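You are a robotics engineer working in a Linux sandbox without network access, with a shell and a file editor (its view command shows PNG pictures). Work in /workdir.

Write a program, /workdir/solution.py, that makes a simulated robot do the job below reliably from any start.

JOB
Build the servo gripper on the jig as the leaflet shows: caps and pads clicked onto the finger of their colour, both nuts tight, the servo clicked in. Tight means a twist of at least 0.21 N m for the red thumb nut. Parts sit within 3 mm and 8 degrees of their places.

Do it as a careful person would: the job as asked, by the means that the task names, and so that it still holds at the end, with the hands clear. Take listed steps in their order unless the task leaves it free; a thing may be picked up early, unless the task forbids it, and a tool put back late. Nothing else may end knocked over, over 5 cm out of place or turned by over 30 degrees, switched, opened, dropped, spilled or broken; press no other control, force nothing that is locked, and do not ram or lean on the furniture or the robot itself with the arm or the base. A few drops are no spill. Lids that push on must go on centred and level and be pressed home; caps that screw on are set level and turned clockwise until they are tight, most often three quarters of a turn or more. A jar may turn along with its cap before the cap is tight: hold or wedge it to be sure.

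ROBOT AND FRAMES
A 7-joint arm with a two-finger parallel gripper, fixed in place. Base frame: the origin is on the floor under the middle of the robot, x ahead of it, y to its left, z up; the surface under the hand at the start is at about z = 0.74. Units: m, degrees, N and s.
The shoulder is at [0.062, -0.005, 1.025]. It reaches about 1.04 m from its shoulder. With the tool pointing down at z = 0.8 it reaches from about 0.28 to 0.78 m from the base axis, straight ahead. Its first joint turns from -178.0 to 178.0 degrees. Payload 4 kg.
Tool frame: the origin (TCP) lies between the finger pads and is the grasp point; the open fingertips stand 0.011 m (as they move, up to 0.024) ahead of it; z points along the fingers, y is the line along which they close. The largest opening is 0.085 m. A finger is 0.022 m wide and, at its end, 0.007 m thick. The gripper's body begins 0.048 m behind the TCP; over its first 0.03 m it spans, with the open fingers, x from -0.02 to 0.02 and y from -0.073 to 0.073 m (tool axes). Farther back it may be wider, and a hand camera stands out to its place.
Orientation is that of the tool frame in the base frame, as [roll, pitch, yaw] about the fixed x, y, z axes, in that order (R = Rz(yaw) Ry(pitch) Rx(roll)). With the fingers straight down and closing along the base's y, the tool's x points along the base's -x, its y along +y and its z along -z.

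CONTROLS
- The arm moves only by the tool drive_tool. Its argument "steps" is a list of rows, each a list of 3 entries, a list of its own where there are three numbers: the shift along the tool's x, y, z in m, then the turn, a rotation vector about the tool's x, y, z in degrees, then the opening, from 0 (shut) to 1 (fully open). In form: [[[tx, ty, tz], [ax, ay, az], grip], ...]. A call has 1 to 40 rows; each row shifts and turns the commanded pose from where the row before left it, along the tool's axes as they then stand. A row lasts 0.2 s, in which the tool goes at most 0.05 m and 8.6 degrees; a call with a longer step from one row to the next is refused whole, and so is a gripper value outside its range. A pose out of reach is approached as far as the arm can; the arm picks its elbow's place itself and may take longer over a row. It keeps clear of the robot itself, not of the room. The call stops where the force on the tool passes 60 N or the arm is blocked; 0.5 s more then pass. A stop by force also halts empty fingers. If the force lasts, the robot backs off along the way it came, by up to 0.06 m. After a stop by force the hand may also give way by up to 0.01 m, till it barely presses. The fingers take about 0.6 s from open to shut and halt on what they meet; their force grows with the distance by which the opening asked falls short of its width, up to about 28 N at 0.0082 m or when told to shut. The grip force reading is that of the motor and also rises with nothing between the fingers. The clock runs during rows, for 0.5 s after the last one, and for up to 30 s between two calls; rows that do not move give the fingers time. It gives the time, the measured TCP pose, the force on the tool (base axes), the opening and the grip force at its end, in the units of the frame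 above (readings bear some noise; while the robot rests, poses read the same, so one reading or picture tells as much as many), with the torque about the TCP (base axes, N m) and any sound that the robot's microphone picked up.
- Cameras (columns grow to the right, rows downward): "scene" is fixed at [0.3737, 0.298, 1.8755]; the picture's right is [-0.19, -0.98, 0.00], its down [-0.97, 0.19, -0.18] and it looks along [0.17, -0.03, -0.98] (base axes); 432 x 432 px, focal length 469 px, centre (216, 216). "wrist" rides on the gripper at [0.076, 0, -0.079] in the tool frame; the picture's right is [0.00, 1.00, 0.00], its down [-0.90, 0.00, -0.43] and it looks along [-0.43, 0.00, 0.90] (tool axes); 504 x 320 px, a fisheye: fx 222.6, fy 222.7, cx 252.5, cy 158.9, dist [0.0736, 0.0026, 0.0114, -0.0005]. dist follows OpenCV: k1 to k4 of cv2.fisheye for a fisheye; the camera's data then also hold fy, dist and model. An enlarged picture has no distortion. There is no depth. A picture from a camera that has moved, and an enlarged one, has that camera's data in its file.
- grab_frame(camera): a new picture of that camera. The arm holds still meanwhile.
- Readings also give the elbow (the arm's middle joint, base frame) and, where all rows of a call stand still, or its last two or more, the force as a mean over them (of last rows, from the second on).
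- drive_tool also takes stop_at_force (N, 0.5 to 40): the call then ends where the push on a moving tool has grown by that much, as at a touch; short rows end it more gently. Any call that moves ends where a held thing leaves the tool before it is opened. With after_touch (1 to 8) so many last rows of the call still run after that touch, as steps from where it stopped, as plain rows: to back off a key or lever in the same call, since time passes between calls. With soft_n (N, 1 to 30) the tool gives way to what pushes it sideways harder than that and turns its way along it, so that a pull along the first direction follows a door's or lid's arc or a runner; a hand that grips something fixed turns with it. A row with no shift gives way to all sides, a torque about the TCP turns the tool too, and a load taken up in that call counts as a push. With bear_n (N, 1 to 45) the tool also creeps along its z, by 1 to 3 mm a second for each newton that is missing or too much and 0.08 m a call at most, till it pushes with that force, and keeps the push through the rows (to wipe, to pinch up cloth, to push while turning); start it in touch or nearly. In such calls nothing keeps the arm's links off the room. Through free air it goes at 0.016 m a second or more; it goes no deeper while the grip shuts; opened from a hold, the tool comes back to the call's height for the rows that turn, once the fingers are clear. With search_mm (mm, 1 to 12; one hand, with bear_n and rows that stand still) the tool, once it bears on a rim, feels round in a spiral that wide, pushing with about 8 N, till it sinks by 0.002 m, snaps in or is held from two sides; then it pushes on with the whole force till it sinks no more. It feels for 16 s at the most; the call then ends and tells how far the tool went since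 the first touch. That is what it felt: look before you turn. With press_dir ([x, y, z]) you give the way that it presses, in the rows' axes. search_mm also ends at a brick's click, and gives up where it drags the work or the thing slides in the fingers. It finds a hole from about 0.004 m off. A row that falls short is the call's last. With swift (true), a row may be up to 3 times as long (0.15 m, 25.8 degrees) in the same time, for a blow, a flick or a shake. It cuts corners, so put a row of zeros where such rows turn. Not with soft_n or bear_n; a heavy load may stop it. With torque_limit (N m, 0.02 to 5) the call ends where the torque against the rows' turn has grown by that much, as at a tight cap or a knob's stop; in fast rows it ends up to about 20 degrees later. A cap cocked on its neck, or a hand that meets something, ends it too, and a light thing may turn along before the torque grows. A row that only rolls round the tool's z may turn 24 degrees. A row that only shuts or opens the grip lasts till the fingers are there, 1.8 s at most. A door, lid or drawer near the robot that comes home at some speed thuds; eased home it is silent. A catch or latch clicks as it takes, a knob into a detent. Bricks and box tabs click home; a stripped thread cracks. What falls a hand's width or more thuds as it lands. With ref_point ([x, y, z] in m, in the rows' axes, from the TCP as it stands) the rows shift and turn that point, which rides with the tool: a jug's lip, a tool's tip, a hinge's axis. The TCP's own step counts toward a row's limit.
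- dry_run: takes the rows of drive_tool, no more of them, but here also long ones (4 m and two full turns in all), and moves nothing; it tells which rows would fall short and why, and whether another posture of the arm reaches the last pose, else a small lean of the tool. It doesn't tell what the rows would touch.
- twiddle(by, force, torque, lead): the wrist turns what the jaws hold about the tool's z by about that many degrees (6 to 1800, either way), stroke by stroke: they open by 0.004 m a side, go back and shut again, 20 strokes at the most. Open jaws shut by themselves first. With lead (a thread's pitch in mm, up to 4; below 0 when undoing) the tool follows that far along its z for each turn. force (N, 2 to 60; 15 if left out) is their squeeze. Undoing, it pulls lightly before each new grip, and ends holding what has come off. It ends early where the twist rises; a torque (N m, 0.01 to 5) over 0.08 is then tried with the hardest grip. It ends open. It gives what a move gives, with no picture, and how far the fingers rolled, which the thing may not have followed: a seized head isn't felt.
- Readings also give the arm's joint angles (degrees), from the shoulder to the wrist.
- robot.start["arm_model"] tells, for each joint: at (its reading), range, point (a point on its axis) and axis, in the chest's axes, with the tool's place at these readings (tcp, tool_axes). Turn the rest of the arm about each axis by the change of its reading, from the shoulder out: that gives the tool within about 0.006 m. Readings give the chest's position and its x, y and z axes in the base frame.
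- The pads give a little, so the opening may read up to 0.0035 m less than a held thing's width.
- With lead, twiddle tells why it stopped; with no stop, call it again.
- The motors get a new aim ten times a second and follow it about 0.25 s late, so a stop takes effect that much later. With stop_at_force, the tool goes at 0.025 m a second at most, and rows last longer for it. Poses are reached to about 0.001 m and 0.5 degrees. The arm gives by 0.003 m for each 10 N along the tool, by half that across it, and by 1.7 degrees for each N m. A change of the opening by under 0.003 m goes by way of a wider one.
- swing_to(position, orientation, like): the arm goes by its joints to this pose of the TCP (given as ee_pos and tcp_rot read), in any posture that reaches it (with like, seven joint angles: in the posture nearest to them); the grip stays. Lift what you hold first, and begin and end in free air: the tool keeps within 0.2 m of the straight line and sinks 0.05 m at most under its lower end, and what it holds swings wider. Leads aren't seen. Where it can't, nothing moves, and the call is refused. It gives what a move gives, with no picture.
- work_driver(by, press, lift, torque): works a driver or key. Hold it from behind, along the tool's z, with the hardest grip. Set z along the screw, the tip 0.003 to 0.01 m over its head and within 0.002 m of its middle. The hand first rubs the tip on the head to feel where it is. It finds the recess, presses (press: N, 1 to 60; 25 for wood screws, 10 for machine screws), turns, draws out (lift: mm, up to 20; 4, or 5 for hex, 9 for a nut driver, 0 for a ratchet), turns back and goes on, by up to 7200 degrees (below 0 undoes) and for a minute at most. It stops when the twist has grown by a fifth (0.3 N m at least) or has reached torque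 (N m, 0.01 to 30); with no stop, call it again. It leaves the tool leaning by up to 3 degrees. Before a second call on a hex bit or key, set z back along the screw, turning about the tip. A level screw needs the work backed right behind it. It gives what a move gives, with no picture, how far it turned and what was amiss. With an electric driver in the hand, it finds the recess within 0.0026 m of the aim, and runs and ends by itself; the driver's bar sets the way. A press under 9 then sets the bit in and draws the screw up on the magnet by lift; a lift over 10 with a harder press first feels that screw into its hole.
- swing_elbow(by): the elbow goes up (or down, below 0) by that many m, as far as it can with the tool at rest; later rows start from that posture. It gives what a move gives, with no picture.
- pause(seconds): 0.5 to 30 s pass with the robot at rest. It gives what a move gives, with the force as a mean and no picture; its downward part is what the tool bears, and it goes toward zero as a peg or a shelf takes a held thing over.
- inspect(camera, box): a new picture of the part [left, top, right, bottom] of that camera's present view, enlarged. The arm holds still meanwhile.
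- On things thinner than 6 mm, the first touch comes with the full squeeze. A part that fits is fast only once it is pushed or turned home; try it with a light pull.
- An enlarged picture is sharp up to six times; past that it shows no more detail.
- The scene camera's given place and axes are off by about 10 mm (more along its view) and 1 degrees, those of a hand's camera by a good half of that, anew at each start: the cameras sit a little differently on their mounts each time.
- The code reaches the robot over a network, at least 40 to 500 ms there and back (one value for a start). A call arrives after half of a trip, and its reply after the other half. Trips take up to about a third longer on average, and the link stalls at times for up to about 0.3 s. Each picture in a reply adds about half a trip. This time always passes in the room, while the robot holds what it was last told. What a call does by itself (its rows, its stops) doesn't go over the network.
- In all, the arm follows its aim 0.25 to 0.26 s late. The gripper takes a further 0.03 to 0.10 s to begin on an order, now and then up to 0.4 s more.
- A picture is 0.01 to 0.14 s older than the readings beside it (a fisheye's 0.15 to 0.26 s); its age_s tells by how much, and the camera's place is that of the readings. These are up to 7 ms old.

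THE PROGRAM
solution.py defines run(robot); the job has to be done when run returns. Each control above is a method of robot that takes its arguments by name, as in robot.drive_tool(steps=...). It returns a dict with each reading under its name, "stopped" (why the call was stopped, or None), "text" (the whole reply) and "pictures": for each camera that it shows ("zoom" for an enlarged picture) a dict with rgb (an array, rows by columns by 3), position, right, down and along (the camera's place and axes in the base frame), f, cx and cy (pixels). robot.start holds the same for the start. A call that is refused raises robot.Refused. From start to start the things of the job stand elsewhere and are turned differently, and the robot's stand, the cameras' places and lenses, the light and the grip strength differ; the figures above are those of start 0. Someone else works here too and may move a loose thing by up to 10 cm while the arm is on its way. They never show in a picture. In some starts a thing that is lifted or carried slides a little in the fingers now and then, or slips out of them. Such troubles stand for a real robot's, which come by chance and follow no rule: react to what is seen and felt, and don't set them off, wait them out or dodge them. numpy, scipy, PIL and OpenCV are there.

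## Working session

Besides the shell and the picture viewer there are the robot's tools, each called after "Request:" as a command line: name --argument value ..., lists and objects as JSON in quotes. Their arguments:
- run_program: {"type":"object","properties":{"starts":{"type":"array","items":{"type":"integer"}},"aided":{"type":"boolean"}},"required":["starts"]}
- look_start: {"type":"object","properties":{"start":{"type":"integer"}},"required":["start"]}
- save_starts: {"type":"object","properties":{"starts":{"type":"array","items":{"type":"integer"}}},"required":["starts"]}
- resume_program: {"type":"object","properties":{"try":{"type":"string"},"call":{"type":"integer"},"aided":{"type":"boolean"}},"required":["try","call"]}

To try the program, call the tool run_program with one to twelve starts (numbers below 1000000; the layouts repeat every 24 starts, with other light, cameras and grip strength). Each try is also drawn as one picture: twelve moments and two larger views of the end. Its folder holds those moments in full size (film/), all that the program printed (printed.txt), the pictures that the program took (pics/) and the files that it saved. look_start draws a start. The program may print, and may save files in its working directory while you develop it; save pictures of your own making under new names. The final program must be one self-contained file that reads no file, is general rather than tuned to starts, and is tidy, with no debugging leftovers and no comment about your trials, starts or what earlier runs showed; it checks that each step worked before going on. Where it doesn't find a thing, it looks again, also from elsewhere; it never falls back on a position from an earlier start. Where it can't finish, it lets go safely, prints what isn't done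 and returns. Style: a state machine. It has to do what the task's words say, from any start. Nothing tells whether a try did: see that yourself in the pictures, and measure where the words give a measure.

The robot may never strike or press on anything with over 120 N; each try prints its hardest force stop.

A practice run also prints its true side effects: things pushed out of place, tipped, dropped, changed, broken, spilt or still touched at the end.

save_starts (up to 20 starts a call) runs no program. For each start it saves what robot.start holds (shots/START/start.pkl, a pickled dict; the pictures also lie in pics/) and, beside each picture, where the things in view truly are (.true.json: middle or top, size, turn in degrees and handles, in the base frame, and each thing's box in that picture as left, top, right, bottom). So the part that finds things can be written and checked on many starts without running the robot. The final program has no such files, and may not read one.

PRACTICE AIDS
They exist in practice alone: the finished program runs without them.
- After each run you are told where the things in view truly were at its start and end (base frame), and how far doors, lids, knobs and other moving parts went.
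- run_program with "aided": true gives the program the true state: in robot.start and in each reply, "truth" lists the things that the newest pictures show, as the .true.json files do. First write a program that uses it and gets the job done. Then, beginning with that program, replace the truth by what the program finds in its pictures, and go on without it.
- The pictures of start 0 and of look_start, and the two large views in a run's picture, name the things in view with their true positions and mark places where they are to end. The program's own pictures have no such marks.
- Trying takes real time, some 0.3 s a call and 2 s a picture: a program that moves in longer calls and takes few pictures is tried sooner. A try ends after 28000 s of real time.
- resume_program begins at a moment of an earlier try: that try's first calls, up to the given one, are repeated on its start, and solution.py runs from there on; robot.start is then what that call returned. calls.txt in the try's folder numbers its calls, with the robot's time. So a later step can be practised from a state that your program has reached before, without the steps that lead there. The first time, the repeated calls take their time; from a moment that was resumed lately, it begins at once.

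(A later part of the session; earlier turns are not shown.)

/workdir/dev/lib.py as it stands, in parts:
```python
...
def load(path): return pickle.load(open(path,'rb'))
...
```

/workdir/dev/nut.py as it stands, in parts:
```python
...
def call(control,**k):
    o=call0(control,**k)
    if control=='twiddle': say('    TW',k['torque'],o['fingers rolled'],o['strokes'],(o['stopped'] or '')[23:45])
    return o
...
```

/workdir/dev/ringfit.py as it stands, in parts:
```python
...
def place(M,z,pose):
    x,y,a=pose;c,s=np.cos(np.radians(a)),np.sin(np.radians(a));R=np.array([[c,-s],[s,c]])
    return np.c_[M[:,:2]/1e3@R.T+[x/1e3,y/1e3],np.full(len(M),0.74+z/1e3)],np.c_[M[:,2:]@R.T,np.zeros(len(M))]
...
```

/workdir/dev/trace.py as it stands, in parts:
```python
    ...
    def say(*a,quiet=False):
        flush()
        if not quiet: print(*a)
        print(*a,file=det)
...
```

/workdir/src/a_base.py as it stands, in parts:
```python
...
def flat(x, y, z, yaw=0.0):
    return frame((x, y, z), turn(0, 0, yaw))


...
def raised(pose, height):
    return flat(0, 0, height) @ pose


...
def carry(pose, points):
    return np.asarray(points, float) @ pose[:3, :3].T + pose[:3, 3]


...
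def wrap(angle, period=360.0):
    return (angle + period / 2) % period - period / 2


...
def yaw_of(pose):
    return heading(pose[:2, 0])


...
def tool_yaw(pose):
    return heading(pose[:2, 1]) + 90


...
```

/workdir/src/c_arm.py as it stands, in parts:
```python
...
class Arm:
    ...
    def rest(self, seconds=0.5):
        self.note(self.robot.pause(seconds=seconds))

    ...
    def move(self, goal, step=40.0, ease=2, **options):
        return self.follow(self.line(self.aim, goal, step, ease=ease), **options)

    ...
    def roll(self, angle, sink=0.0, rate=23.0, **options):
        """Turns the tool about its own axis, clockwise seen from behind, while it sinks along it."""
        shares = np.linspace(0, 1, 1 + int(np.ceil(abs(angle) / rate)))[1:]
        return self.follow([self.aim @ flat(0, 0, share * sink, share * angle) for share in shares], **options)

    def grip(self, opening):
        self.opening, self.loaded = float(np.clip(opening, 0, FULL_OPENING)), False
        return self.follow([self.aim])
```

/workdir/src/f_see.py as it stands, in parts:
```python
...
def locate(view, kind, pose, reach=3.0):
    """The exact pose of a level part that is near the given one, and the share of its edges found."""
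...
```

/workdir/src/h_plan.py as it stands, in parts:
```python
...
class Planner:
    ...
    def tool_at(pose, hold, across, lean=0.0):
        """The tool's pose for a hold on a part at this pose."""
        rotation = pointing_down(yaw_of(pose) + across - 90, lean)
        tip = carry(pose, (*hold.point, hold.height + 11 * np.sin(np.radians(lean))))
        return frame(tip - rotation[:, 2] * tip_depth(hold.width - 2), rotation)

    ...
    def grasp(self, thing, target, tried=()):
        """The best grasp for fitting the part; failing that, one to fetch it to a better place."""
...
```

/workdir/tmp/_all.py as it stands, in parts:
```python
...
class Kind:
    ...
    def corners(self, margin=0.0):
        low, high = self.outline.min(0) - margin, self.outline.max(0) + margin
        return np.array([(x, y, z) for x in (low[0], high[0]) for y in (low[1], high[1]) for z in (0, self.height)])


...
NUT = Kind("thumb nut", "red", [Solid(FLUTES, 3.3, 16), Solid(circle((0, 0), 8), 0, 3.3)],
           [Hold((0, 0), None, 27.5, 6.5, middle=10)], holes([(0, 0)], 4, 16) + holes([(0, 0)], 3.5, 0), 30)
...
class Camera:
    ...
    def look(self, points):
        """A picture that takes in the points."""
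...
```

```bash
cd /workdir && awk '/^== 19/{p=1} p' runs/024_start76/detail.txt | head -24 | cut -c1-170; python3 - <<'E'
import pickle,numpy as np
S=pickle.load(open('/workdir/runs/024_start76/snap19.pkl','rb'))
J=np.linalg.inv(S['frames']['jig']);e=S['bench']['edge']
print((np.c_[e,np.full(len(e),740),np.ones(len(e))]@J.T)[:,:2].round().tolist())
print([(n,(J@p)[:2,3].round().tolist()) for n,p,s in S['loose'] if 'nut' in n])
E
cat > dev/nut2.py <<'E'
arm=B.arm;st={'p':None,'a':0}
def centre(dz=0): arm.move(raised(B.planner.tool_at(flat(*B.place[:3,3]),B.grasp.hold,tool_yaw(arm.aim)+90),dz),3,0)
def ang():
    v=B.camera.look(carry(B.place,NUT.corners(5)));p0=B.place if st['p'] is None else st['p']
    p,s=locate(v,NUT,p0,1.8)
    if st['p'] is not None: st['a']-=wrap(yaw_of(p)-yaw_of(p0),30)
    st['p']=flat(*B.place[:3,3],yaw_of(p));return st['a']
def free():
    arm.grip(40);arm.rest();return '%.1f'%ang()
def back(to=60): arm.roll(30*round((arm.joints[6]-to)/30) or 30)
def tighten():
    centre();o=[free()];arm.grip(0);F=robot.pause(seconds=0.5)['grasp_force']
    for i in range(3): arm.roll(-9);arm.rest();ang()
    for i in range(20):
        arm.roll(3);T=np.mean([robot.pause(seconds=0.5)['torque'][2] for _ in range(3)]);o.append('%.0f:%.0f'%(ang(),100*T))
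    say('    F',F,' '.join(o),'open',free());o=[]
    for i in range(4):
        back(20);centre();r=arm.call('twiddle',by=150,force=15,torque=0.3,lead=1);arm.opening=arm.gap;o.append(free()+('R' if r['stopped'] else ''))
    say('    twiddle',*o);o=[]
    for i in range(2):
        back(120);centre();arm.grip(0);arm.roll(230);o.append(free())
    say('    fast',*o);o=[]
    for i in range(2):
        back(120);centre(-5);arm.grip(0);arm.roll(230);o.append(free())
    say('    deep fast',*o);o=[]
    for i in range(3):
        back(120);centre()
        rows=[[[0,0,0],[0,0,7],g] for _ in range(8) for g in (0.45,0,0)]
        arm.call('drive_tool',steps=rows);o.append(free())
    say('    hammer',*o)
    return B.release
B.tighten=tighten
E
```

```text
== 19 thumb nut call 140 clock 270.8 real 264 q [ 33.  43. -13.  82.  11.  56.  -4.]
  choose
  approach
   #141 274s d9 F[-0.6 0.4 0.3] Tz 0.06 g85.2 at[372 242 846] aim[-0.5 -0.4 -0.5 -0.2 0.5 0.0] q7 -3 
   #142 275s pause F[0.0 0.8 0.4] Tz 0.01 g85.2 at[372 242 846] aim[-0.4 -0.3 -0.4 -0.2 0.5 0.0] q7 -3 
    settle pic30 share 0.98 score 0.92 at 11.69 -149.27 moved 0.3
  pick builds=True cost 0.0 lean 0 twist -2 open 38 hold [0 0]
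   #144 278s d5 F[-0.7 -0.1 -0.4] Tz 0.03 g37.5 rel[-0.0 0.3 -75.2 0.2 0.2 -0.1] aim[-0.0 0.3 -0.2 0.2 0.2 -0.1] q7 -10 
   #145 282s d13 F[0.1 0.4 -0.3] Tz -0.01 g37.5 rel[0.5 0.1 -14.0 0.2 0.2 -0.1] aim[0.5 0.1 0.5 0.2 0.2 -0.1] q7 -12 
   #146 284s d6 F[-0.6 0.7 -1.1] Tz 0.00 g37.5 rel[0.1 -0.3 0.4 0.2 0.2 -0.1] aim[0.1 -0.3 0.4 0.2 0.2 -0.1] q7 -12 
   #147 285s d1 F[-0.4 0.9 0.0] Tz -0.02 g27.3 rel[-0.1 -0.3 0.6 0.2 0.2 -0.1] aim[-0.1 -0.3 0.6 0.2 0.2 -0.1] q7 -12 
   #148 286s d4 F[-0.1 -0.4 0.8] Tz 0.00 g27.3 rel[1.2 -0.5 -29.6 0.2 0.3 -0.1] aim[1.2 -0.5 0.4 0.2 0.3 -0.1] q7 -12 
  carry_over
   #149 289s d12 F[0.4 -0.2 0.3] Tz 0.01 g0.0 at[457 338 827] aim[0.0 0.0 0.0 0.0 0.0 0.0] q7 -15 
  lost
   #150 290s d1 F[0.2 -0.5 0.0] Tz 0.00 g0.0 at[457 338 827] aim[-0.2 0.3 -0.4 -0.0 0.1 -0.0] q7 -15 
   #151 291s d3 F[0.1 -0.6 0.2] Tz 0.00 g0.0 at[458 337 878] aim[0.2 1.0 -0.6 0.1 0.2 -0.0] q7 -14 
   #152 293s d7 F[0.0 0.4 0.3] Tz -0.02 g85.2 at[410 297 941] aim[0.1 0.7 -0.8 0.2 -0.0 -0.1] q7 -7 
  look_round
   #153 294s pause F[-0.8 -0.9 -0.9] Tz -0.01 g85.2 at[410 297 941] aim[0.0 0.7 -0.6 0.2 -0.1 -0.1] q7 -7 
    suspects pic31 ['-7 -192 6 s0.02', '-25 -198 1 s0.01', '-62 -200 1 s0.00', '-84 -195 5 s-0.00', '208 -201 6 s-0.00']
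  choose
  search
   #155 303s d6 F[0.3 -0.2 -0.6] Tz 0.02 g85.2 at[441 335 960] aim[-0.5 1.3 -0.0 -0.2 -0.1 0.3] q7 -8 
[[480.0, 460.0], [475.0, 495.0], [-700.0, 495.0], [-700.0, 165.0], [-605.0, -185.0], [-200.0, -190.0], [450.0, -190.0], [475.0, -185.0], [480.0, 200.0]]
[('thumb nut', [12.0, -150.0]), ('thumb nut', [235.0, 40.0])]
```

Request:
run_program --starts '[76,50,55,74,72,73]'

```text
start 76: the program ran to its end; ended at 765 s after 408 calls; force stops 0; side effects: none; picture: runs/025_start76/film.png
truly, at the start (base frame, m): black palm plate middle [0.322, 0.455, 0.759], turned -45.0 degrees; orange finger middle [0.501, 0.19, 0.754], turned -44.0 degrees; orange gear arm middle [0.745, 0.251, 0.745], turned -141.0 degrees; white link middle [0.686, 0.077, 0.745], turned -163.0 degrees; green finger middle [0.148, 0.565, 0.754], turned -28.0 degrees; green gear arm middle [0.405, 0.589, 0.745], turned 152.0 degrees; white link middle [0.351, 0.745, 0.745], turned -95.0 degrees; brass pinion middle [0.63, 0.152, 0.749], turned 139.0 degrees; blue cover plate middle [0.249, 0.501, 0.747], turned -42.0 degrees; metal spacer middle [0.598, 0.247, 0.746], turned -53.0 degrees; metal spacer middle [0.697, 0.316, 0.746], turned 42.0 degrees; orange retaining cap middle [0.606, 0.047, 0.747], turned -69.0 degrees; orange fingertip pad middle [0.653, 0.348, 0.75], turned 146.0 degrees; green retaining cap middle [0.7, 0.158, 0.747], turned -144.0 degrees; green fingertip pad middle [0.784, 0.146, 0.75], turned 115.0 degrees; red thumb nut middle [0.665, 0.221, 0.748], turned -136.0 degrees
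truly, at the end (base frame, m): black palm plate middle [0.47, 0.358, 0.767], turned -45.0 degrees; orange finger middle [0.501, 0.19, 0.754], turned -44.0 degrees; orange gear arm middle [0.745, 0.251, 0.745], turned -141.0 degrees; white link middle [0.686, 0.077, 0.745], turned -163.0 degrees; green finger middle [0.148, 0.565, 0.754], turned -28.0 degrees; green gear arm middle [0.405, 0.589, 0.745], turned 152.0 degrees; white link middle [0.351, 0.745, 0.745], turned -95.0 degrees; brass pinion middle [0.547, 0.149, 0.749], turned 146.0 degrees; blue cover plate middle [0.47, 0.358, 0.777], turned -45.0 degrees; orange retaining cap middle [0.606, 0.047, 0.747], turned -69.0 degrees; orange retaining cap middle [0.727, 0.012, 0.747], turned -36.0 degrees; orange fingertip pad middle [0.653, 0.348, 0.75], turned 146.0 degrees; green retaining cap middle [0.7, 0.158, 0.747], turned -144.0 degrees; green retaining cap middle [0.662, -0.049, 0.747], turned 68.0 degrees; green fingertip pad middle [0.784, 0.146, 0.75], turned 115.0 degrees; red thumb nut middle [0.665, 0.221, 0.748], turned -136.0 degrees
    find_jig calibrate survey
    15 palm @37: insert
    16 spacer @59: insert
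    17 spacer @81: park lost <1.00 0d z-0> insert
    18 cover @124: lost <1.52 0d z-0> insert
    F 21.4 0.0 -23:2 -21:1 -18:-0 -14:2 -12:3 -8:4 -6:4 -2:4 0:3 3:3 6:4 8:8 11:8 13:11 15:12 17:11 17:11 17:7 17:9 17:7 open 17.5
    twiddle 18.6 19.3 20.0 20.6
    fast 20.9 21.1
    deep fast 25.6 27.6
    hammer 28.4 28.9 28.7
    19 thumb nut @169: insert screw
The gripper is built.
    20 end @346: finish
END done 20 calls 347 pics 74 real 1033

start 50: the program ran to its end; ended at 605 s after 373 calls; force stops 0; side effects: none; picture: runs/025_start50/film.png
truly, at the start (base frame, m): black palm plate middle [0.372, 0.352, 0.759], turned -38.0 degrees; orange finger middle [0.585, 0.048, 0.754], turned -63.0 degrees; orange gear arm middle [0.711, 0.191, 0.745], turned -45.0 degrees; white link middle [0.94, 0.107, 0.745], turned 11.0 degrees; green finger middle [0.2, 0.503, 0.754], turned 163.0 degrees; green gear arm middle [0.482, 0.469, 0.745], turned -78.0 degrees; white link middle [0.457, 0.661, 0.745], turned -8.0 degrees; brass pinion middle [0.738, 0.08, 0.749], turned 136.0 degrees; blue cover plate middle [0.328, 0.468, 0.747], turned -42.0 degrees; metal spacer middle [0.78, -0.005, 0.746], turned 141.0 degrees; orange retaining cap middle [0.719, 0.029, 0.747], turned -90.0 degrees; orange retaining cap middle [0.818, 0.019, 0.747], turned -92.0 degrees; orange fingertip pad middle [0.792, 0.144, 0.75], turned -153.0 degrees; green retaining cap middle [0.641, -0.015, 0.747], turned 39.0 degrees; green retaining cap middle [0.623, -0.092, 0.747], turned -62.0 degrees; green fingertip pad middle [0.764, -0.05, 0.75], turned -130.0 degrees
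truly, at the end (base frame, m): black palm plate middle [0.505, 0.251, 0.767], turned -45.0 degrees; orange finger middle [0.585, 0.048, 0.754], turned -63.0 degrees; orange gear arm middle [0.711, 0.191, 0.745], turned -45.0 degrees; white link middle [0.94, 0.107, 0.745], turned 11.0 degrees; green finger middle [0.2, 0.503, 0.754], turned 163.0 degrees; green gear arm middle [0.482, 0.469, 0.745], turned -78.0 degrees; white link middle [0.457, 0.661, 0.745], turned -8.0 degrees; brass pinion middle [0.738, 0.08, 0.749], turned 136.0 degrees; blue cover plate middle [0.505, 0.251, 0.777], turned -45.0 degrees; orange retaining cap middle [0.719, 0.029, 0.747], turned -90.0 degrees; orange retaining cap middle [0.818, 0.019, 0.747], turned -92.0 degrees; orange fingertip pad middle [0.792, 0.144, 0.75], turned -153.0 degrees; green retaining cap middle [0.641, -0.015, 0.747], turned 39.0 degrees; green retaining cap middle [0.623, -0.092, 0.747], turned -62.0 degrees; green fingertip pad middle [0.687, -0.005, 0.75], turned -135.0 degrees; red thumb nut middle [0.562, 0.307, 0.786], turned 45.0 degrees
    find_jig calibrate survey
    15 palm @37: insert
    16 spacer @57: insert
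    17 spacer @78: park insert
    18 cover @113: insert
    F 21.8 0.0 -25:3 -22:2 -18:3 -15:5 -12:3 -10:0 -7:3 -4:4 -1:7 1:3 4:7 6:10 9:10 11:8 13:14 16:15 17:15 18:11 18:13 18:11 open 18.3
    twiddle 18.7R 20.1 20.9 21.1R
    fast 22.3 23.9
    deep fast 24.5 22.1
    hammer 22.5 22.5 22.5
    19 thumb nut @134: insert screw
The gripper is built.
    20 end @311: finish
END done 20 calls 312 pics 65 real 841

start 55: the program ran to its end; ended at 622 s after 361 calls; force stops 0; side effects: none; picture: runs/025_start55/film.png
truly, at the start (base frame, m): black palm plate middle [0.206, 0.45, 0.759], turned -45.0 degrees; orange finger middle [0.44, 0.24, 0.754], turned -54.0 degrees; orange gear arm middle [0.559, 0.358, 0.745], turned -122.0 degrees; white link middle [0.613, 0.03, 0.745], turned -97.0 degrees; green finger middle [0.008, 0.589, 0.754], turned -118.0 degrees; green gear arm middle [0.269, 0.624, 0.745], turned 59.0 degrees; white link middle [0.282, 0.768, 0.745], turned 144.0 degrees; brass pinion middle [0.551, 0.06, 0.749], turned -59.0 degrees; blue cover plate middle [0.145, 0.522, 0.747], turned -47.0 degrees; metal spacer middle [0.553, 0.187, 0.746], turned 113.0 degrees; metal spacer middle [0.467, 0.123, 0.746], turned -40.0 degrees; orange retaining cap middle [0.236, 0.331, 0.747], turned 40.0 degrees; orange retaining cap middle [0.537, 0.122, 0.747], turned 132.0 degrees; orange fingertip pad middle [0.788, 0.328, 0.75], turned 65.0 degrees; green retaining cap middle [0.606, 0.135, 0.747], turned 124.0 degrees; green retaining cap middle [0.493, 0.16, 0.747], turned 73.0 degrees
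truly, at the end (base frame, m): black palm plate middle [0.364, 0.392, 0.767], turned -45.0 degrees; orange finger middle [0.44, 0.24, 0.754], turned -54.0 degrees; orange gear arm middle [0.559, 0.358, 0.745], turned -122.0 degrees; white link middle [0.613, 0.03, 0.745], turned -97.0 degrees; green finger middle [0.008, 0.589, 0.754], turned -118.0 degrees; green gear arm middle [0.269, 0.624, 0.745], turned 59.0 degrees; white link middle [0.282, 0.768, 0.745], turned 144.0 degrees; brass pinion middle [0.551, 0.06, 0.749], turned -59.0 degrees; blue cover plate middle [0.364, 0.393, 0.777], turned -45.0 degrees; orange retaining cap middle [0.236, 0.331, 0.747], turned 40.0 degrees; orange retaining cap middle [0.537, 0.122, 0.747], turned 132.0 degrees; orange fingertip pad middle [0.788, 0.328, 0.75], turned 65.0 degrees; green retaining cap middle [0.606, 0.135, 0.747], turned 124.0 degrees; green retaining cap middle [0.493, 0.16, 0.747], turned 73.0 degrees; green fingertip pad middle [0.599, 0.307, 0.75], turned 148.0 degrees; red thumb nut middle [0.42, 0.449, 0.786], turned 123.0 degrees
    find_jig calibrate survey
    15 palm @37: insert
    16 spacer @57: insert
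    17 spacer @80: insert
    18 cover @100: insert
    F 22.1 0.0 -24:-0 -21:0 -18:4 -15:3 -12:5 -9:2 -6:4 -3:7 -0:5 2:6 5:7 7:7 10:10 12:11 14:15 17:16 19:16 19:13 20:13 20:12 open 20.1
    twiddle 21.1R 22.7 22.9R 23.9
    fast 24.9 25.9
    deep fast 24.9 36.6
    hammer 36.2 35.6 35.8
    19 thumb nut @120: insert screw
The gripper is built.
    20 end @299: finish
END done 20 calls 300 pics 64 real 888

start 74: the program ran to its end; ended at 596 s after 375 calls; force stops 0; side effects: none; picture: runs/025_start74/film.png
truly, at the start (base frame, m): black palm plate middle [0.372, 0.352, 0.759], turned -38.0 degrees; orange finger middle [0.585, 0.048, 0.754], turned -63.0 degrees; orange gear arm middle [0.711, 0.191, 0.745], turned -45.0 degrees; white link middle [0.94, 0.107, 0.745], turned 11.0 degrees; green finger middle [0.2, 0.503, 0.754], turned 163.0 degrees; green gear arm middle [0.482, 0.469, 0.745], turned -78.0 degrees; white link middle [0.457, 0.661, 0.745], turned -8.0 degrees; brass pinion middle [0.738, 0.08, 0.749], turned 136.0 degrees; blue cover plate middle [0.328, 0.468, 0.747], turned -42.0 degrees; metal spacer middle [0.684, 0.124, 0.746], turned 19.0 degrees; metal spacer middle [0.78, -0.005, 0.746], turned 141.0 degrees; orange retaining cap middle [0.719, 0.029, 0.747], turned -90.0 degrees; orange retaining cap middle [0.818, 0.019, 0.747], turned -92.0 degrees; orange fingertip pad middle [0.792, 0.144, 0.75], turned -153.0 degrees; green retaining cap middle [0.641, -0.015, 0.747], turned 39.0 degrees; green retaining cap middle [0.623, -0.092, 0.747], turned -62.0 degrees
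truly, at the end (base frame, m): black palm plate middle [0.506, 0.252, 0.767], turned -45.0 degrees; orange finger middle [0.585, 0.048, 0.754], turned -63.0 degrees; orange gear arm middle [0.711, 0.191, 0.745], turned -45.0 degrees; white link middle [0.94, 0.107, 0.745], turned 11.0 degrees; green finger middle [0.2, 0.503, 0.754], turned 163.0 degrees; green gear arm middle [0.482, 0.469, 0.745], turned -78.0 degrees; white link middle [0.457, 0.661, 0.745], turned -8.0 degrees; brass pinion middle [0.738, 0.08, 0.749], turned 136.0 degrees; blue cover plate middle [0.505, 0.252, 0.777], turned -45.0 degrees; orange retaining cap middle [0.719, 0.029, 0.747], turned -90.0 degrees; orange retaining cap middle [0.818, 0.019, 0.747], turned -92.0 degrees; orange fingertip pad middle [0.792, 0.144, 0.75], turned -153.0 degrees; green retaining cap middle [0.641, -0.015, 0.747], turned 39.0 degrees; green retaining cap middle [0.623, -0.092, 0.747], turned -62.0 degrees; green fingertip pad middle [0.764, -0.05, 0.75], turned -130.0 degrees; red thumb nut middle [0.562, 0.308, 0.786], turned -33.0 degrees
    find_jig calibrate survey
    15 palm @37: insert
    16 spacer @60: insert
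    17 spacer @81: park insert
    18 cover @114: insert
    F 32.4 0.0 -24:-1 -21:0 -18:1 -15:3 -12:0 -9:3 -6:3 -3:6 -0:3 3:0 5:6 7:7 10:9 13:12 15:11 17:11 20:15 22:19 24:18 26:21 open 26.5
    twiddle 26.5R 26.4R 26.8R 26.8R
    fast 27.6 28.5
    deep fast 37.5 40.8
    hammer 41.2 40.7 40.7
    19 thumb nut @136: insert screw
The gripper is built.
    20 end @313: finish
END done 20 calls 314 pics 65 real 817

start 72: the program ran to its end; ended at 667 s after 358 calls; force stops 0; side effects: none; picture: runs/025_start72/film.png
truly, at the start (base frame, m): black palm plate middle [0.524, 0.331, 0.759], turned -77.0 degrees; orange finger middle [0.503, -0.003, 0.754], turned -93.0 degrees; orange gear arm middle [0.719, 0.017, 0.745], turned 7.0 degrees; white link middle [0.65, -0.093, 0.745], turned -99.0 degrees; green finger middle [0.612, 0.562, 0.754], turned -94.0 degrees; green gear arm middle [0.73, 0.421, 0.745], turned -143.0 degrees; white link middle [0.79, 0.548, 0.745], turned 115.0 degrees; brass pinion middle [0.535, -0.206, 0.749], turned -95.0 degrees; blue cover plate middle [0.565, 0.437, 0.747], turned -85.0 degrees; metal spacer middle [0.732, -0.114, 0.746], turned -107.0 degrees; metal spacer middle [0.61, -0.032, 0.746], turned -174.0 degrees; orange retaining cap middle [0.628, 0.017, 0.747], turned 168.0 degrees; orange retaining cap middle [0.451, -0.105, 0.747], turned 32.0 degrees; orange fingertip pad middle [0.464, 0.25, 0.75], turned -45.0 degrees; green retaining cap middle [0.427, -0.149, 0.747], turned 113.0 degrees; green retaining cap middle [0.829, -0.116, 0.747], turned 62.0 degrees
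truly, at the end (base frame, m): black palm plate middle [0.585, 0.17, 0.767], turned -90.0 degrees; orange finger middle [0.503, -0.003, 0.754], turned -93.0 degrees; orange gear arm middle [0.719, 0.017, 0.745], turned 7.0 degrees; white link middle [0.65, -0.093, 0.745], turned -99.0 degrees; green finger middle [0.612, 0.562, 0.754], turned -94.0 degrees; green gear arm middle [0.73, 0.421, 0.745], turned -143.0 degrees; white link middle [0.79, 0.548, 0.745], turned 115.0 degrees; brass pinion middle [0.535, -0.206, 0.749], turned -95.0 degrees; blue cover plate middle [0.585, 0.17, 0.777], turned -91.0 degrees; orange retaining cap middle [0.628, 0.017, 0.747], turned 168.0 degrees; orange retaining cap middle [0.451, -0.105, 0.747], turned 32.0 degrees; orange fingertip pad middle [0.464, 0.25, 0.75], turned -45.0 degrees; green retaining cap middle [0.427, -0.149, 0.747], turned 113.0 degrees; green retaining cap middle [0.829, -0.116, 0.747], turned 62.0 degrees; green fingertip pad middle [0.722, -0.201, 0.75], turned -100.0 degrees; red thumb nut middle [0.5, -0.256, 0.748], turned 145.0 degrees
    find_jig calibrate survey
    15 palm @37: insert
    16 spacer @57: insert
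    17 spacer @77: insert
    18 cover @98: insert
    F 36.2 0.0 -24:-1 -21:2 -18:3 -15:2 -12:2 -9:3 -6:4 -3:3 -0:5 3:6 6:8 9:9 12:8 15:13 18:11 20:16 23:15 25:17 27:19 30:20 open 29.7
    twiddle 32.0R 36.2R 36.0R 36.0R
    fast 37.9 39.5
    deep fast 40.0 49.5
    hammer 49.5 49.0 49.4
    19 thumb nut @117: insert screw
The gripper is built.
    20 end @296: finish
END done 20 calls 297 pics 64 real 922

start 73: the program ran to its end; ended at 652 s after 365 calls; force stops 0; side effects: none; picture: runs/025_start73/film.png
truly, at the start (base frame, m): black palm plate middle [0.225, 0.515, 0.759], turned -47.0 degrees; orange finger middle [0.444, 0.188, 0.754], turned -45.0 degrees; orange gear arm middle [0.52, 0.311, 0.745], turned -63.0 degrees; white link middle [0.647, 0.372, 0.745], turned 101.0 degrees; green finger middle [0.067, 0.655, 0.754], turned -43.0 degrees; green gear arm middle [0.348, 0.681, 0.745], turned -153.0 degrees; white link middle [0.304, 0.805, 0.745], turned 146.0 degrees; brass pinion middle [0.599, 0.153, 0.749], turned 61.0 degrees; blue cover plate middle [0.14, 0.591, 0.747], turned -56.0 degrees; metal spacer middle [0.417, 0.277, 0.746], turned -51.0 degrees; metal spacer middle [0.583, 0.089, 0.746], turned 131.0 degrees; orange retaining cap middle [0.745, 0.243, 0.747], turned 88.0 degrees; orange retaining cap middle [0.654, 0.115, 0.747], turned -90.0 degrees; orange fingertip pad middle [0.234, 0.317, 0.75], turned -111.0 degrees; green retaining cap middle [0.396, 0.232, 0.747], turned -109.0 degrees; green retaining cap middle [0.542, 0.178, 0.747], turned 143.0 degrees
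truly, at the end (base frame, m): black palm plate middle [0.364, 0.392, 0.767], turned -45.0 degrees; orange finger middle [0.444, 0.188, 0.754], turned -45.0 degrees; orange gear arm middle [0.52, 0.311, 0.745], turned -63.0 degrees; white link middle [0.647, 0.372, 0.745], turned 101.0 degrees; green finger middle [0.067, 0.655, 0.754], turned -43.0 degrees; green gear arm middle [0.348, 0.681, 0.745], turned -153.0 degrees; white link middle [0.304, 0.805, 0.745], turned 146.0 degrees; brass pinion middle [0.599, 0.153, 0.749], turned 61.0 degrees; blue cover plate middle [0.364, 0.393, 0.777], turned -45.0 degrees; orange retaining cap middle [0.745, 0.243, 0.747], turned 88.0 degrees; orange retaining cap middle [0.654, 0.115, 0.747], turned -90.0 degrees; orange fingertip pad middle [0.234, 0.317, 0.75], turned -111.0 degrees; green retaining cap middle [0.396, 0.232, 0.747], turned -109.0 degrees; green retaining cap middle [0.542, 0.178, 0.747], turned 143.0 degrees; green fingertip pad middle [0.515, 0.142, 0.75], turned -19.0 degrees; red thumb nut middle [0.42, 0.449, 0.786], turned 60.0 degrees
    find_jig calibrate survey
    15 palm @37: insert
    16 spacer @58: insert
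    17 spacer @79: insert
    18 cover @101: insert
    F 31.8 0.0 -24:2 -21:3 -18:3 -15:2 -12:3 -9:3 -6:4 -3:-2 0:4 3:7 5:6 8:9 11:4 13:13 15:13 17:12 19:12 20:10 20:11 20:12 open 20.3
    twiddle 20.5R 21.3R 23.0R 23.7R
    fast 24.9 25.8
    deep fast 13.7 8.0
    hammer 8.0 7.6 7.4
    19 thumb nut @124: insert screw
The gripper is built.
    20 end @303: finish
END done 20 calls 304 pics 64 real 922
```

```bash
cd /workdir && ls && ls src dev && wc -l src/* && cat dev/opt.py && cat build.sh
```

```text
build.sh
dev
mont.py
pics
runs
shots
solution.py
src
start0
tmp
dev:
__pycache__
bun_00.pkl
bun_01.pkl
bun_11.pkl
bundle.py
cal0_-0.5.pkl
cal0_0.0.pkl
collect.py
ed.py
fitjig.py
geo.py
lib.py
lint.py
nut.py
nut2.py
nutx.py
opt.py
pics.py
pocket.py
ringfit.py
show.py
t1.py
t2.py
trace.py
xlib.py

src:
a_base.py
b_parts.py
c_arm.py
d_cam.py
e_jig.py
f_see.py
g_bench.py
g_fallen.py
h_plan.py
i_build.py
   169 src/a_base.py
   265 src/b_parts.py
   185 src/c_arm.py
   147 src/d_cam.py
   112 src/e_jig.py
   286 src/f_see.py
   109 src/g_bench.py
   204 src/g_fallen.py
   327 src/h_plan.py
   447 src/i_build.py
  2251 total
STATES='find_jig calibrate survey search look_round examine rescue unwind choose approach pick park carry_over align insert click screw tighten release check finish lost recover give_up'.split()
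OPT.update(chars=0,only=[0,14,15,16,17],hook='/workdir/dev/nut2.py')
#!/bin/bash
# usage: build.sh [extra files appended after the sources]
cd /workdir; cat src/[a-z]_*.py "$@" > solution.py; python3 -c "import ast;ast.parse(open('solution.py').read())"
```

```bash
cd /workdir && cat src/i_build.py
```

```text
# ---------------------------------------------------------------- the state machine

SURVEY_HEIGHT = TABLE_Z + 290
SURVEY_SPOTS = [(0, 150), (-300, 180), (-280, -60), (0, -120), (270, -60), (280, 180)]
CALIBRATION_VIEWS = [(0, 24, 290, 12, 125), (100, 0, 260, 20, 125), (0, 0, 280, 25, 125), (-100, 0, 260, 20, 125),
                     (-55, 0, 160, 25, 75)]
SEARCH_SPOTS = [(x, y) for x in (-450, -300, -150, 0, 170, 340) for y in (-110, 50, 210)]
ABOVE_PINS = 12.0
STROKE, PITCH = 300.0, 1.0
TORQUES = 5 * [0.3] + 4 * [0.25]
MOST_ATTEMPTS, MOST_TROUBLES, MOST_STROKES = 16, 8, 14


class Builder:
    """Each state is a method that returns the next state, or None at the end."""

    def __init__(self, robot):
        self.arm = Arm(robot)
        self.model = self.arm.model
        self.camera = Camera(robot, self.arm)
        self.todo = list(LEAFLET)
        self.frames, self.doubts = {}, []
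        self.bench = self.grasp = self.trouble = None
        self.begin_step()

    def begin_step(self):
        self.tried, self.unsearched, self.last_seen = [], list(SEARCH_SPOTS), None
        self.suspects, self.examined, self.fallen = [], [], False
        self.attempts = self.troubles = 0

    def run(self):
        state = self.find_jig
        while state:
            try:
                state = state()
            except (Trouble, self.arm.robot.Refused) as trouble:
                self.trouble, self.troubles = trouble, self.troubles + 1
                if self.troubles > MOST_TROUBLES + 2:
                    state = self.report
                elif self.troubles > MOST_TROUBLES or self.bench is None:
                    state = self.give_up
                else:
                    state = self.lost if isinstance(trouble, Dropped) else self.recover

    # ------------------------------------------------------------ getting to know the place

    def find_jig(self):
        start = self.model.azimuth(self.arm.pose[:3, 3])
        for offset in (0, 45, -45, 90, -90):
            azimuth = start + offset
            pose = frame((*self.model.shoulder[:2] + 400 * direction(azimuth), SURVEY_HEIGHT + 10),
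                         pointing_down(azimuth, 15))
            if offset or not self.arm.swing(pose):
                self.arm.move(pose)
            for guess in jig_guesses(self.camera.wide(190)):
                if self.model.radius(guess[:3, 3]) < 750:
                    view = self.camera.look(carry(guess, at_height(box((0, 0), 110, 140), 0)))
                    for yaw in (0, 180):
                        trace = trace_jig(view, guess @ flat(0, 0, 0, yaw) @ flat(*-JIG.middle))
                        if trace:
                            self.frames["jig"] = flat(*trace[0][:2, 3], TABLE_Z + JIG_HEIGHT, yaw_of(trace[0]))
                            return self.calibrate
        raise Trouble("the jig isn't found")

    def calibrate(self):
        jig, views, traces = self.frames["jig"], [], []
        middle = carry(jig, JIG.middle)
        for twist, lean, distance, slant, half in CALIBRATION_VIEWS:
            pose = self.camera.pose_to_see(middle, distance, self.model.azimuth(middle) + twist, lean, slant)
            if self.model.posture(pose) is None or self.arm.move(pose, ease=3):
                continue
            self.arm.rest()
            view = self.camera.look(carry(jig, at_height(box(JIG.middle[:2], min(half, 95), half), 0)))
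            self.camera.average_mount(view)
            trace = trace_jig(view, jig)
            if trace:
                views.append(view)
                traces.append(trace[1])
                if len(views) >= 3:
                    self.camera.error, jig, miss = calibrate(views, traces, jig)
        if len(views) < 3 or miss > 0.3:
            raise Trouble("the camera can't be calibrated on the jig")
        self.frames["jig"], self.palette = jig, Palette(views[0], jig)
        return self.survey

    def vantage(self, spot, height=SURVEY_HEIGHT - TABLE_Z):
        """A pose, high above everything, from which the camera has a spot of the table in view."""
        azimuth = self.model.azimuth(spot)
        lean = np.clip((self.model.radius(spot) - 400) / 12, 0, 28)
        pose = self.camera.pose_to_see(spot, height + 100, azimuth, lean, 10)
        radius = np.clip(self.model.radius(pose[:3, 3]), 300, 640)
        return frame((*self.model.shoulder[:2] + radius * direction(azimuth), TABLE_Z + height), pose[:3, :3])

    def survey(self):
        jig, views = self.frames["jig"], []
        self.arm.move(raised(self.arm.aim, 120))
        for spot in SURVEY_SPOTS:
            self.arm.move(self.vantage(carry(jig, (*spot, -JIG_HEIGHT))))
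            self.arm.rest()
            views.append(self.camera.wide(160))
        self.bench = Bench(jig, self.palette, views)
        self.planner = Planner(self.model, self.bench)
        return self.choose

    # ------------------------------------------------------------ taking a part

    @property
    def target(self):
        return self.frames[self.step.on] @ self.step.place

    def travel(self, goal, load=None):
        first, *level = self.planner.way(self.arm, goal, load)
        up = self.arm.line(self.arm.aim, first, 30, ease=1) if first[2, 3] > self.arm.aim[2, 3] + 1 else []
        stopped = self.arm.follow(up + level + self.arm.line(level[-1], goal, 30, ease=2))
        if stopped:
            raise Trouble(stopped)

    def unwind(self):
        """Brings the arm, with the hand empty, back to its usual posture."""
        azimuth = self.model.azimuth(self.frames["jig"][:3, 3])
        place = (*self.model.shoulder[:2] + 400 * direction(azimuth), SURVEY_HEIGHT + 10)
        self.travel(frame(place, pointing_down(azimuth + self.arm.twist)))
        if not any(self.arm.swing(frame(place, pointing_down(azimuth, lean))) for lean in (0, 25, 45)):
            raise Trouble("the arm can't get back to its usual posture")
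        return self.choose

    def choose(self):
        if not self.todo:
            return self.finish
        if self.arm.wound_up:
            return self.unwind
        self.step = self.todo[0]
        if self.suspects:
            return self.examine
        things = [thing for thing in self.bench.loose if thing.kind is self.step.kind and not self.fallen]
        plans = [(self.planner.grasp(thing, self.target, self.tried), thing) for thing in things]
        plans = [(grasp, thing) for grasp, thing in plans if grasp]
        if not plans:
            return self.search
        self.grasp, self.thing = min(plans, key=lambda plan: plan[0].cost - 100 * min(plan[1].score, 0.8)
                                     + apart(plan[1].pose, self.target) / 100)
        return self.approach

    def search(self):
        """Looks at one more patch of the table, beginning where the part was last seen."""
        if not self.unsearched:
            self.trouble = f"no {self.step.kind.name} is found that the hand can take"
            return self.give_up
        jig = self.frames["jig"]
        start = carry(inverse(jig), self.arm.aim[:3, 3] if self.last_seen is None else self.last_seen)[:2]
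        spot = min(self.unsearched, key=lambda spot: np.linalg.norm(spot - start))
        self.unsearched.remove(spot)
        self.arm.opening = FULL_OPENING
        self.travel(self.vantage(carry(jig, (*spot, -JIG_HEIGHT)), 220))
        return self.look_round

    def look_round(self):
        """Notes what lies below the camera, and where the part may lie if it isn't seen standing upright."""
        bench, kind, before = self.bench, self.step.kind, list(self.bench.loose)
        self.arm.rest()
        view = self.camera.wide(130)
        new = [thing for thing in bench.take_in(view) if thing.kind.colour == kind.colour
               and not any(old.kind is thing.kind and old.overlaps(thing) for old in before)]
        if self.fallen or not any(thing.kind is kind for thing in new):
            bench.loose = [thing for thing in bench.loose if thing not in new]
            spot = view.ground(view.centre, TABLE_Z)[0]
            finds = Fall([Sight(view, bench, kind, spot)], bench, spot, 350).finds(5)
            start = spot if self.last_seen is None else self.last_seen
            self.suspects = sorted((thing for thing in finds if thing.score > 0.15),
                                   key=lambda thing: np.linalg.norm(thing.core - start) / 400 - thing.score)
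        return self.choose

    def examine(self):
        """Looks at a suspect place from several sides, to learn whether and how the part lies there."""
        kind, spot, sights = self.step.kind, self.suspects.pop(0).core, []
        if any(np.linalg.norm((spot - other)[:2]) < 15 for other in self.examined):
            return self.choose
        self.examined.append(spot)
        for view in self.views_of(spot, 1.2 * kind.radius + 25):
            sights.append(Sight(view, self.bench, kind, spot))
        if len(sights) < 2:
            return self.choose
        thing, = Fall(sights, self.bench, spot, int(2 * kind.radius + 80)).finds(1)
        if thing.score < 0.25:
            return self.choose
        self.thing, self.suspects, self.examined, self.last_seen = thing, [], [], thing.core
        tilt = angle_between(thing.pose[:3, 2], UP)
        self.fallen = tilt > (20 if kind.radius < 30 else 4) or thing.pose[2, 3] > TABLE_Z + 4
        if self.fallen:
            return self.rescue
        thing.pose = flat(*thing.centre[:2], TABLE_Z, yaw_of(thing.pose)) @ flat(*-kind.middle)
        self.bench.loose.append(thing)
        return self.choose

    def views_of(self, spot, reach):
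        """Pictures of all that is within reach of a spot, from up to three sides."""
        self.arm.opening = FULL_OPENING
        for pose in self.planner.viewpoints(self.camera, spot, 160 + self.step.kind.radius):
            self.travel(pose)
            self.arm.rest()
            yield self.camera.look(spot + reach * np.vstack([np.eye(3)[:2], -np.eye(3)[:2]]))

    def rescue(self):
        """Prepares to take a fallen part to a free place and stand it up there."""
        self.count_attempt()
        self.suspects = [self.thing]
        self.grasp = self.planner.rescue(self.thing, self.tried)
        if self.grasp is None:
            raise Trouble(f"the fallen {self.thing.kind.name} can't be gripped")
        return self.pick

    def count_attempt(self):
        self.attempts += 1
        if self.attempts > MOST_ATTEMPTS:
            self.troubles = MOST_TROUBLES
            raise Trouble(f"the {self.step.kind.name} can't be taken and fitted")

    def approach(self):
        """Looks at the part again from close above it."""
        bench, expected = self.bench, self.thing
        self.count_attempt()
        self.arm.opening, self.last_seen = FULL_OPENING, expected.centre
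        self.travel(self.grasp.hover)
        self.arm.rest()
        view = self.camera.look(carry(expected.pose, expected.kind.corners(30)))
        bench.loose.remove(expected)
        things = [thing for thing in bench.take_in(view)
                  if thing.kind is expected.kind and np.linalg.norm(thing.centre - expected.centre) < 30]
        self.thing = min(things or [expected], key=lambda thing: np.linalg.norm(thing.centre - expected.centre))
        self.thing.pose, share = settle(view, self.thing)
        bench.loose = [thing for thing in bench.loose if thing is not self.thing]
        if share < (0.4 if things else 0.55):
            bench.take_in(self.camera.wide(170))
            return self.choose
        bench.loose = [thing for thing in bench.loose if not thing.overlaps(self.thing)] + [self.thing]
        self.grasp = self.planner.grasp(self.thing, self.target, self.tried)
        if self.grasp is None:
            return self.choose
        return self.pick if apart(self.grasp.hover, self.arm.aim) < 25 else self.approach

    def pick(self):
        arm, grasp, thing = self.arm, self.grasp, self.thing
        arm.opening = grasp.opening
        self.travel(grasp.hover)
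        x, y, z = carry(grasp.grip, thing.kind.skin[:, :3]).T
        top = z[(np.abs(x) < 12) & (np.abs(y) > grasp.hold.width / 2 - 3)].min(initial=tip_depth(grasp.opening) - 8)
        above = grasp.pose @ flat(0, 0, top - tip_depth(grasp.opening) - 6)
        shallow = carry(grasp.grip, thing.kind.core)[2] > tip_depth(grasp.opening) + 1 and not grasp.builds
        touched = arm.feel(above, 5, 5)
        if not touched:
            arm.trim(above, 1.0)
            touched = arm.feel(grasp.pose @ flat(0, 0, 2.5 * shallow), 4, 2.5)
            touched = touched and (inverse(grasp.pose) @ arm.pose)[2, 3] < -2.5
        if not touched:
            arm.grip(0)
        if touched or not grasp.hold.width - 5 < arm.gap < grasp.hold.width + (3 if grasp.builds else 15):
            self.tried.append(grasp.pose)
            arm.grip(grasp.opening)
            arm.move(grasp.hover)
            return self.choose
        self.bench.loose = [other for other in self.bench.loose if other is not thing]
        off = (inverse(grasp.pose) @ arm.pose)[:3, 3]
        self.grip, self.misses, arm.loaded = flat(-off[0], 0, -off[2]) @ grasp.grip, 0, True
        arm.move(raised(arm.aim, 30), 8, 0)
        return self.carry_over if grasp.builds else self.park

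    def park(self):
        """Puts the part down where it is easy to grip."""
        arm, kind = self.arm, self.step.kind
        tool = self.planner.parking(kind, self.grasp.hold, self.grip, arm.aim, self.target)
        self.travel(raised(tool, 30), (kind, self.grip))
        if not arm.feel(raised(tool, 4), 4, 5):
            arm.feel(raised(tool, -2), 3, 1.5)
        arm.grip(arm.gap + 14)
        arm.move(arm.aim @ flat(0, 0, -HOVER), 25)
        place = tool @ self.grip
        if self.fallen or tilt_of(place) > 5:
            self.fallen, self.suspects = True, [Thing(kind, place)]
            self.last_seen, self.unsearched = self.suspects[0].core, list(SEARCH_SPOTS)
        else:
            self.bench.loose.append(Thing(kind, flat(*place[:2, 3], TABLE_Z, yaw_of(place)), 0.8))
        return self.choose

    # ------------------------------------------------------------ fitting it

    def carry_over(self):
        _, self.place, self.play = self.planner.seat(self.step.kind, self.grasp.hold, self.grip, self.target)
        self.travel(raised(self.place @ inverse(self.grip), self.step.lead + ABOVE_PINS), (self.step.kind, self.grip))
        return self.align

    def align(self):
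        """Measures how the part sits in the fingers."""
        kind = self.step.kind
        self.arm.rest()
        view = self.camera.look(carry(self.arm.pose @ self.grip, kind.corners(12)))
        grip, share = held_pose(view, kind, self.grip)
        if share < 0.25:
            raise Trouble(f"the {kind.name} isn't made out in the fingers")
        self.grip, self.seat = grip, self.place @ inverse(grip)
        if tilt_of(self.seat) > 8:
            raise Trouble(f"the {kind.name} has slid too far in the fingers")
        return self.insert

    def height(self):
        """How far the held part still is above its place."""
        return self.arm.pose[2, 3] - self.seat[2, 3]

    def insert(self):
        arm, step = self.arm, self.step
        arm.heard = ""
        above = raised(self.seat, step.lead + 2)
        if not arm.feel(above, 3, 2.5):
            arm.trim(above, 0.6)
            if not arm.feel(raised(self.seat, step.lead - 3.5), 6, 1.2) and step.fit != "screw":
                if arm.force[2] < 3 or self.height() < step.lead - 2.2:
                    arm.feel(raised(self.seat, -2), 8, 2)
        elif self.height() > step.lead + 3.5:
            raise Trouble(f"the {step.kind.name} touches too early")
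        self.misses += 1
        entered = step.lead - 0.9 if step.fit == "screw" else 3
        if self.misses % 2 == 0 and self.height() > entered:
            arm.follow([arm.aim] * 3, bear_n=10, search_mm=4)
        if self.height() < entered:
            return {"loose": self.release, "click": self.click, "screw": self.screw}[step.fit]
        arm.move(raised(arm.aim, self.seat[2, 3] + step.lead + ABOVE_PINS - arm.aim[2, 3]), 5)
        if self.misses >= 4:
            raise Trouble(f"the {step.kind.name} doesn't go in")
        return self.align

    def click(self):
        """Presses the part home till it is heard to snap."""
        arm = self.arm
        for depth, force in ((10, 20), (25, 35)):
            arm.feel(raised(self.seat, -depth), force, 1.5)
            if "snap" in arm.heard or "click" in arm.heard:
                return self.release
        raise Trouble(f"the {self.step.kind.name} doesn't click in")

    def screw(self):
        """Runs the nut down, stroke by stroke, till it bears on the cover."""
        arm, width, turned = self.arm, self.grasp.hold.width, 0
        for stroke in range(MOST_STROKES):
            if stroke:
                arm.roll(-STROKE)
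                arm.grip(width - 3.5)
                if arm.gap < width - 2.8:
                    raise Dropped("the nut has come off its stud")
            sweep = STROKE / 2 + arm.joints[6]
            bears = arm.roll(sweep, np.clip(self.height(), 0, sweep / 360 * PITCH), torque_limit=0.12)
            turned += 0 if bears else sweep
            arm.grip(width + 8)
            if turned / 360 * PITCH > self.step.lead * (0.5 if bears else 1):
                break
        arm.roll(30 * round(arm.joints[6] / 30 - 1) or 30)
        return self.tighten

    def tighten(self):
        """Twists the nut till it has twice withstood more than the twist asked for."""
        arm, withstood = self.arm, 0
        for torque in TORQUES:
            arm.move(self.planner.tool_at(flat(*self.place[:3, 3]), self.grasp.hold, tool_yaw(arm.aim) + 90), 3, 0)
            reply = arm.call("twiddle", by=300, force=15, torque=torque, lead=PITCH)
            arm.opening = arm.gap
            withstood += "rose to the torque" in reply["text"]
            if withstood == 2:
                return self.release
        self.doubts.append("a thumb nut may not be tight")
        return self.release

    def release(self):
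        arm = self.arm
        arm.move(raised(arm.aim, max(0, arm.pose[2, 3] - arm.aim[2, 3])), 3, 0)
        arm.grip(self.grasp.hold.width + 2 * max(self.play, 2))
        arm.move(raised(arm.aim, 60), 15)
        return self.check

    def check(self):
        """Makes sure that the part has stayed in its place, if need be from other sides too."""
        kind, placed = self.step.kind, Thing(self.step.kind, self.place)
        self.arm.grip(FULL_OPENING)
        first = self.camera.look(carry(self.place, kind.corners(12)))
        for view in chain([first], self.views_of(placed.core, kind.radius + 15)):
            pose, share = locate(view, kind, self.place)
            if share > 0.45 and apart(pose, self.place) < 2.5:
                self.frames[kind.name] = pose if share > 0.5 and apart(pose, self.place) < 1.2 else self.place
                break
        else:
            if self.step.fit == "loose":
                raise Dropped(f"the {kind.name} hasn't stayed in its place")
            self.doubts.append(f"the {kind.name} isn't seen in its place")
        self.bench.built.append(placed)
        self.todo.pop(0)
        self.begin_step()
        return self.choose

    # ------------------------------------------------------------ troubles and the end

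    def lost(self):
        """Looks for a part that has left the fingers."""
        arm = self.arm
        self.last_seen, self.unsearched = carry(arm.pose @ self.grip, self.step.kind.middle), list(SEARCH_SPOTS)
        self.fallen, self.suspects, self.examined = True, [], []
        arm.grip(arm.opening)
        arm.move(raised(arm.aim, 50))
        arm.opening = FULL_OPENING
        self.travel(self.vantage(np.r_[self.last_seen[:2], TABLE_Z], 200))
        return self.look_round

    def recover(self):
        """Rises clear of whatever stopped the step, puts down what is held and begins the step anew."""
        arm = self.arm
        arm.move(raised(arm.aim, 30), 10)
        if abs(arm.joints[6]) > MOST_TWIST - 10:
            arm.roll(25 * np.sign(arm.joints[6]), rate=8)
        if self.grasp:
            self.tried.append(self.grasp.pose)
        return self.park if arm.loaded else self.choose

    def give_up(self):
        """Puts down what is held, on a free place or else where it is, and takes the hand clear."""
        arm = self.arm
        if arm.loaded and self.troubles == MOST_TROUBLES + 1:
            arm.move(raised(arm.aim, 30), 10)
            self.park()
        elif arm.loaded:
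            arm.feel(raised(arm.aim, TABLE_Z - arm.aim[2, 3]), 4, 5)
            arm.grip(arm.gap + 10)
        arm.move(raised(arm.aim, max(0, SURVEY_HEIGHT - 100 - arm.aim[2, 3])), 15)
        return self.report

    def finish(self):
        self.travel(self.vantage(self.frames["jig"][:3, 3]))
        return self.report

    def report(self):
        if self.todo:
            print(f"Stopped: {self.trouble}. Not fitted: {', '.join(step.kind.name for step in self.todo)}.")
        elif self.doubts:
            print(f"All parts are on, but: {'; '.join(self.doubts)}.")
        else:
            print("The gripper is built.")


def run(robot):
    Builder(robot).run()
```

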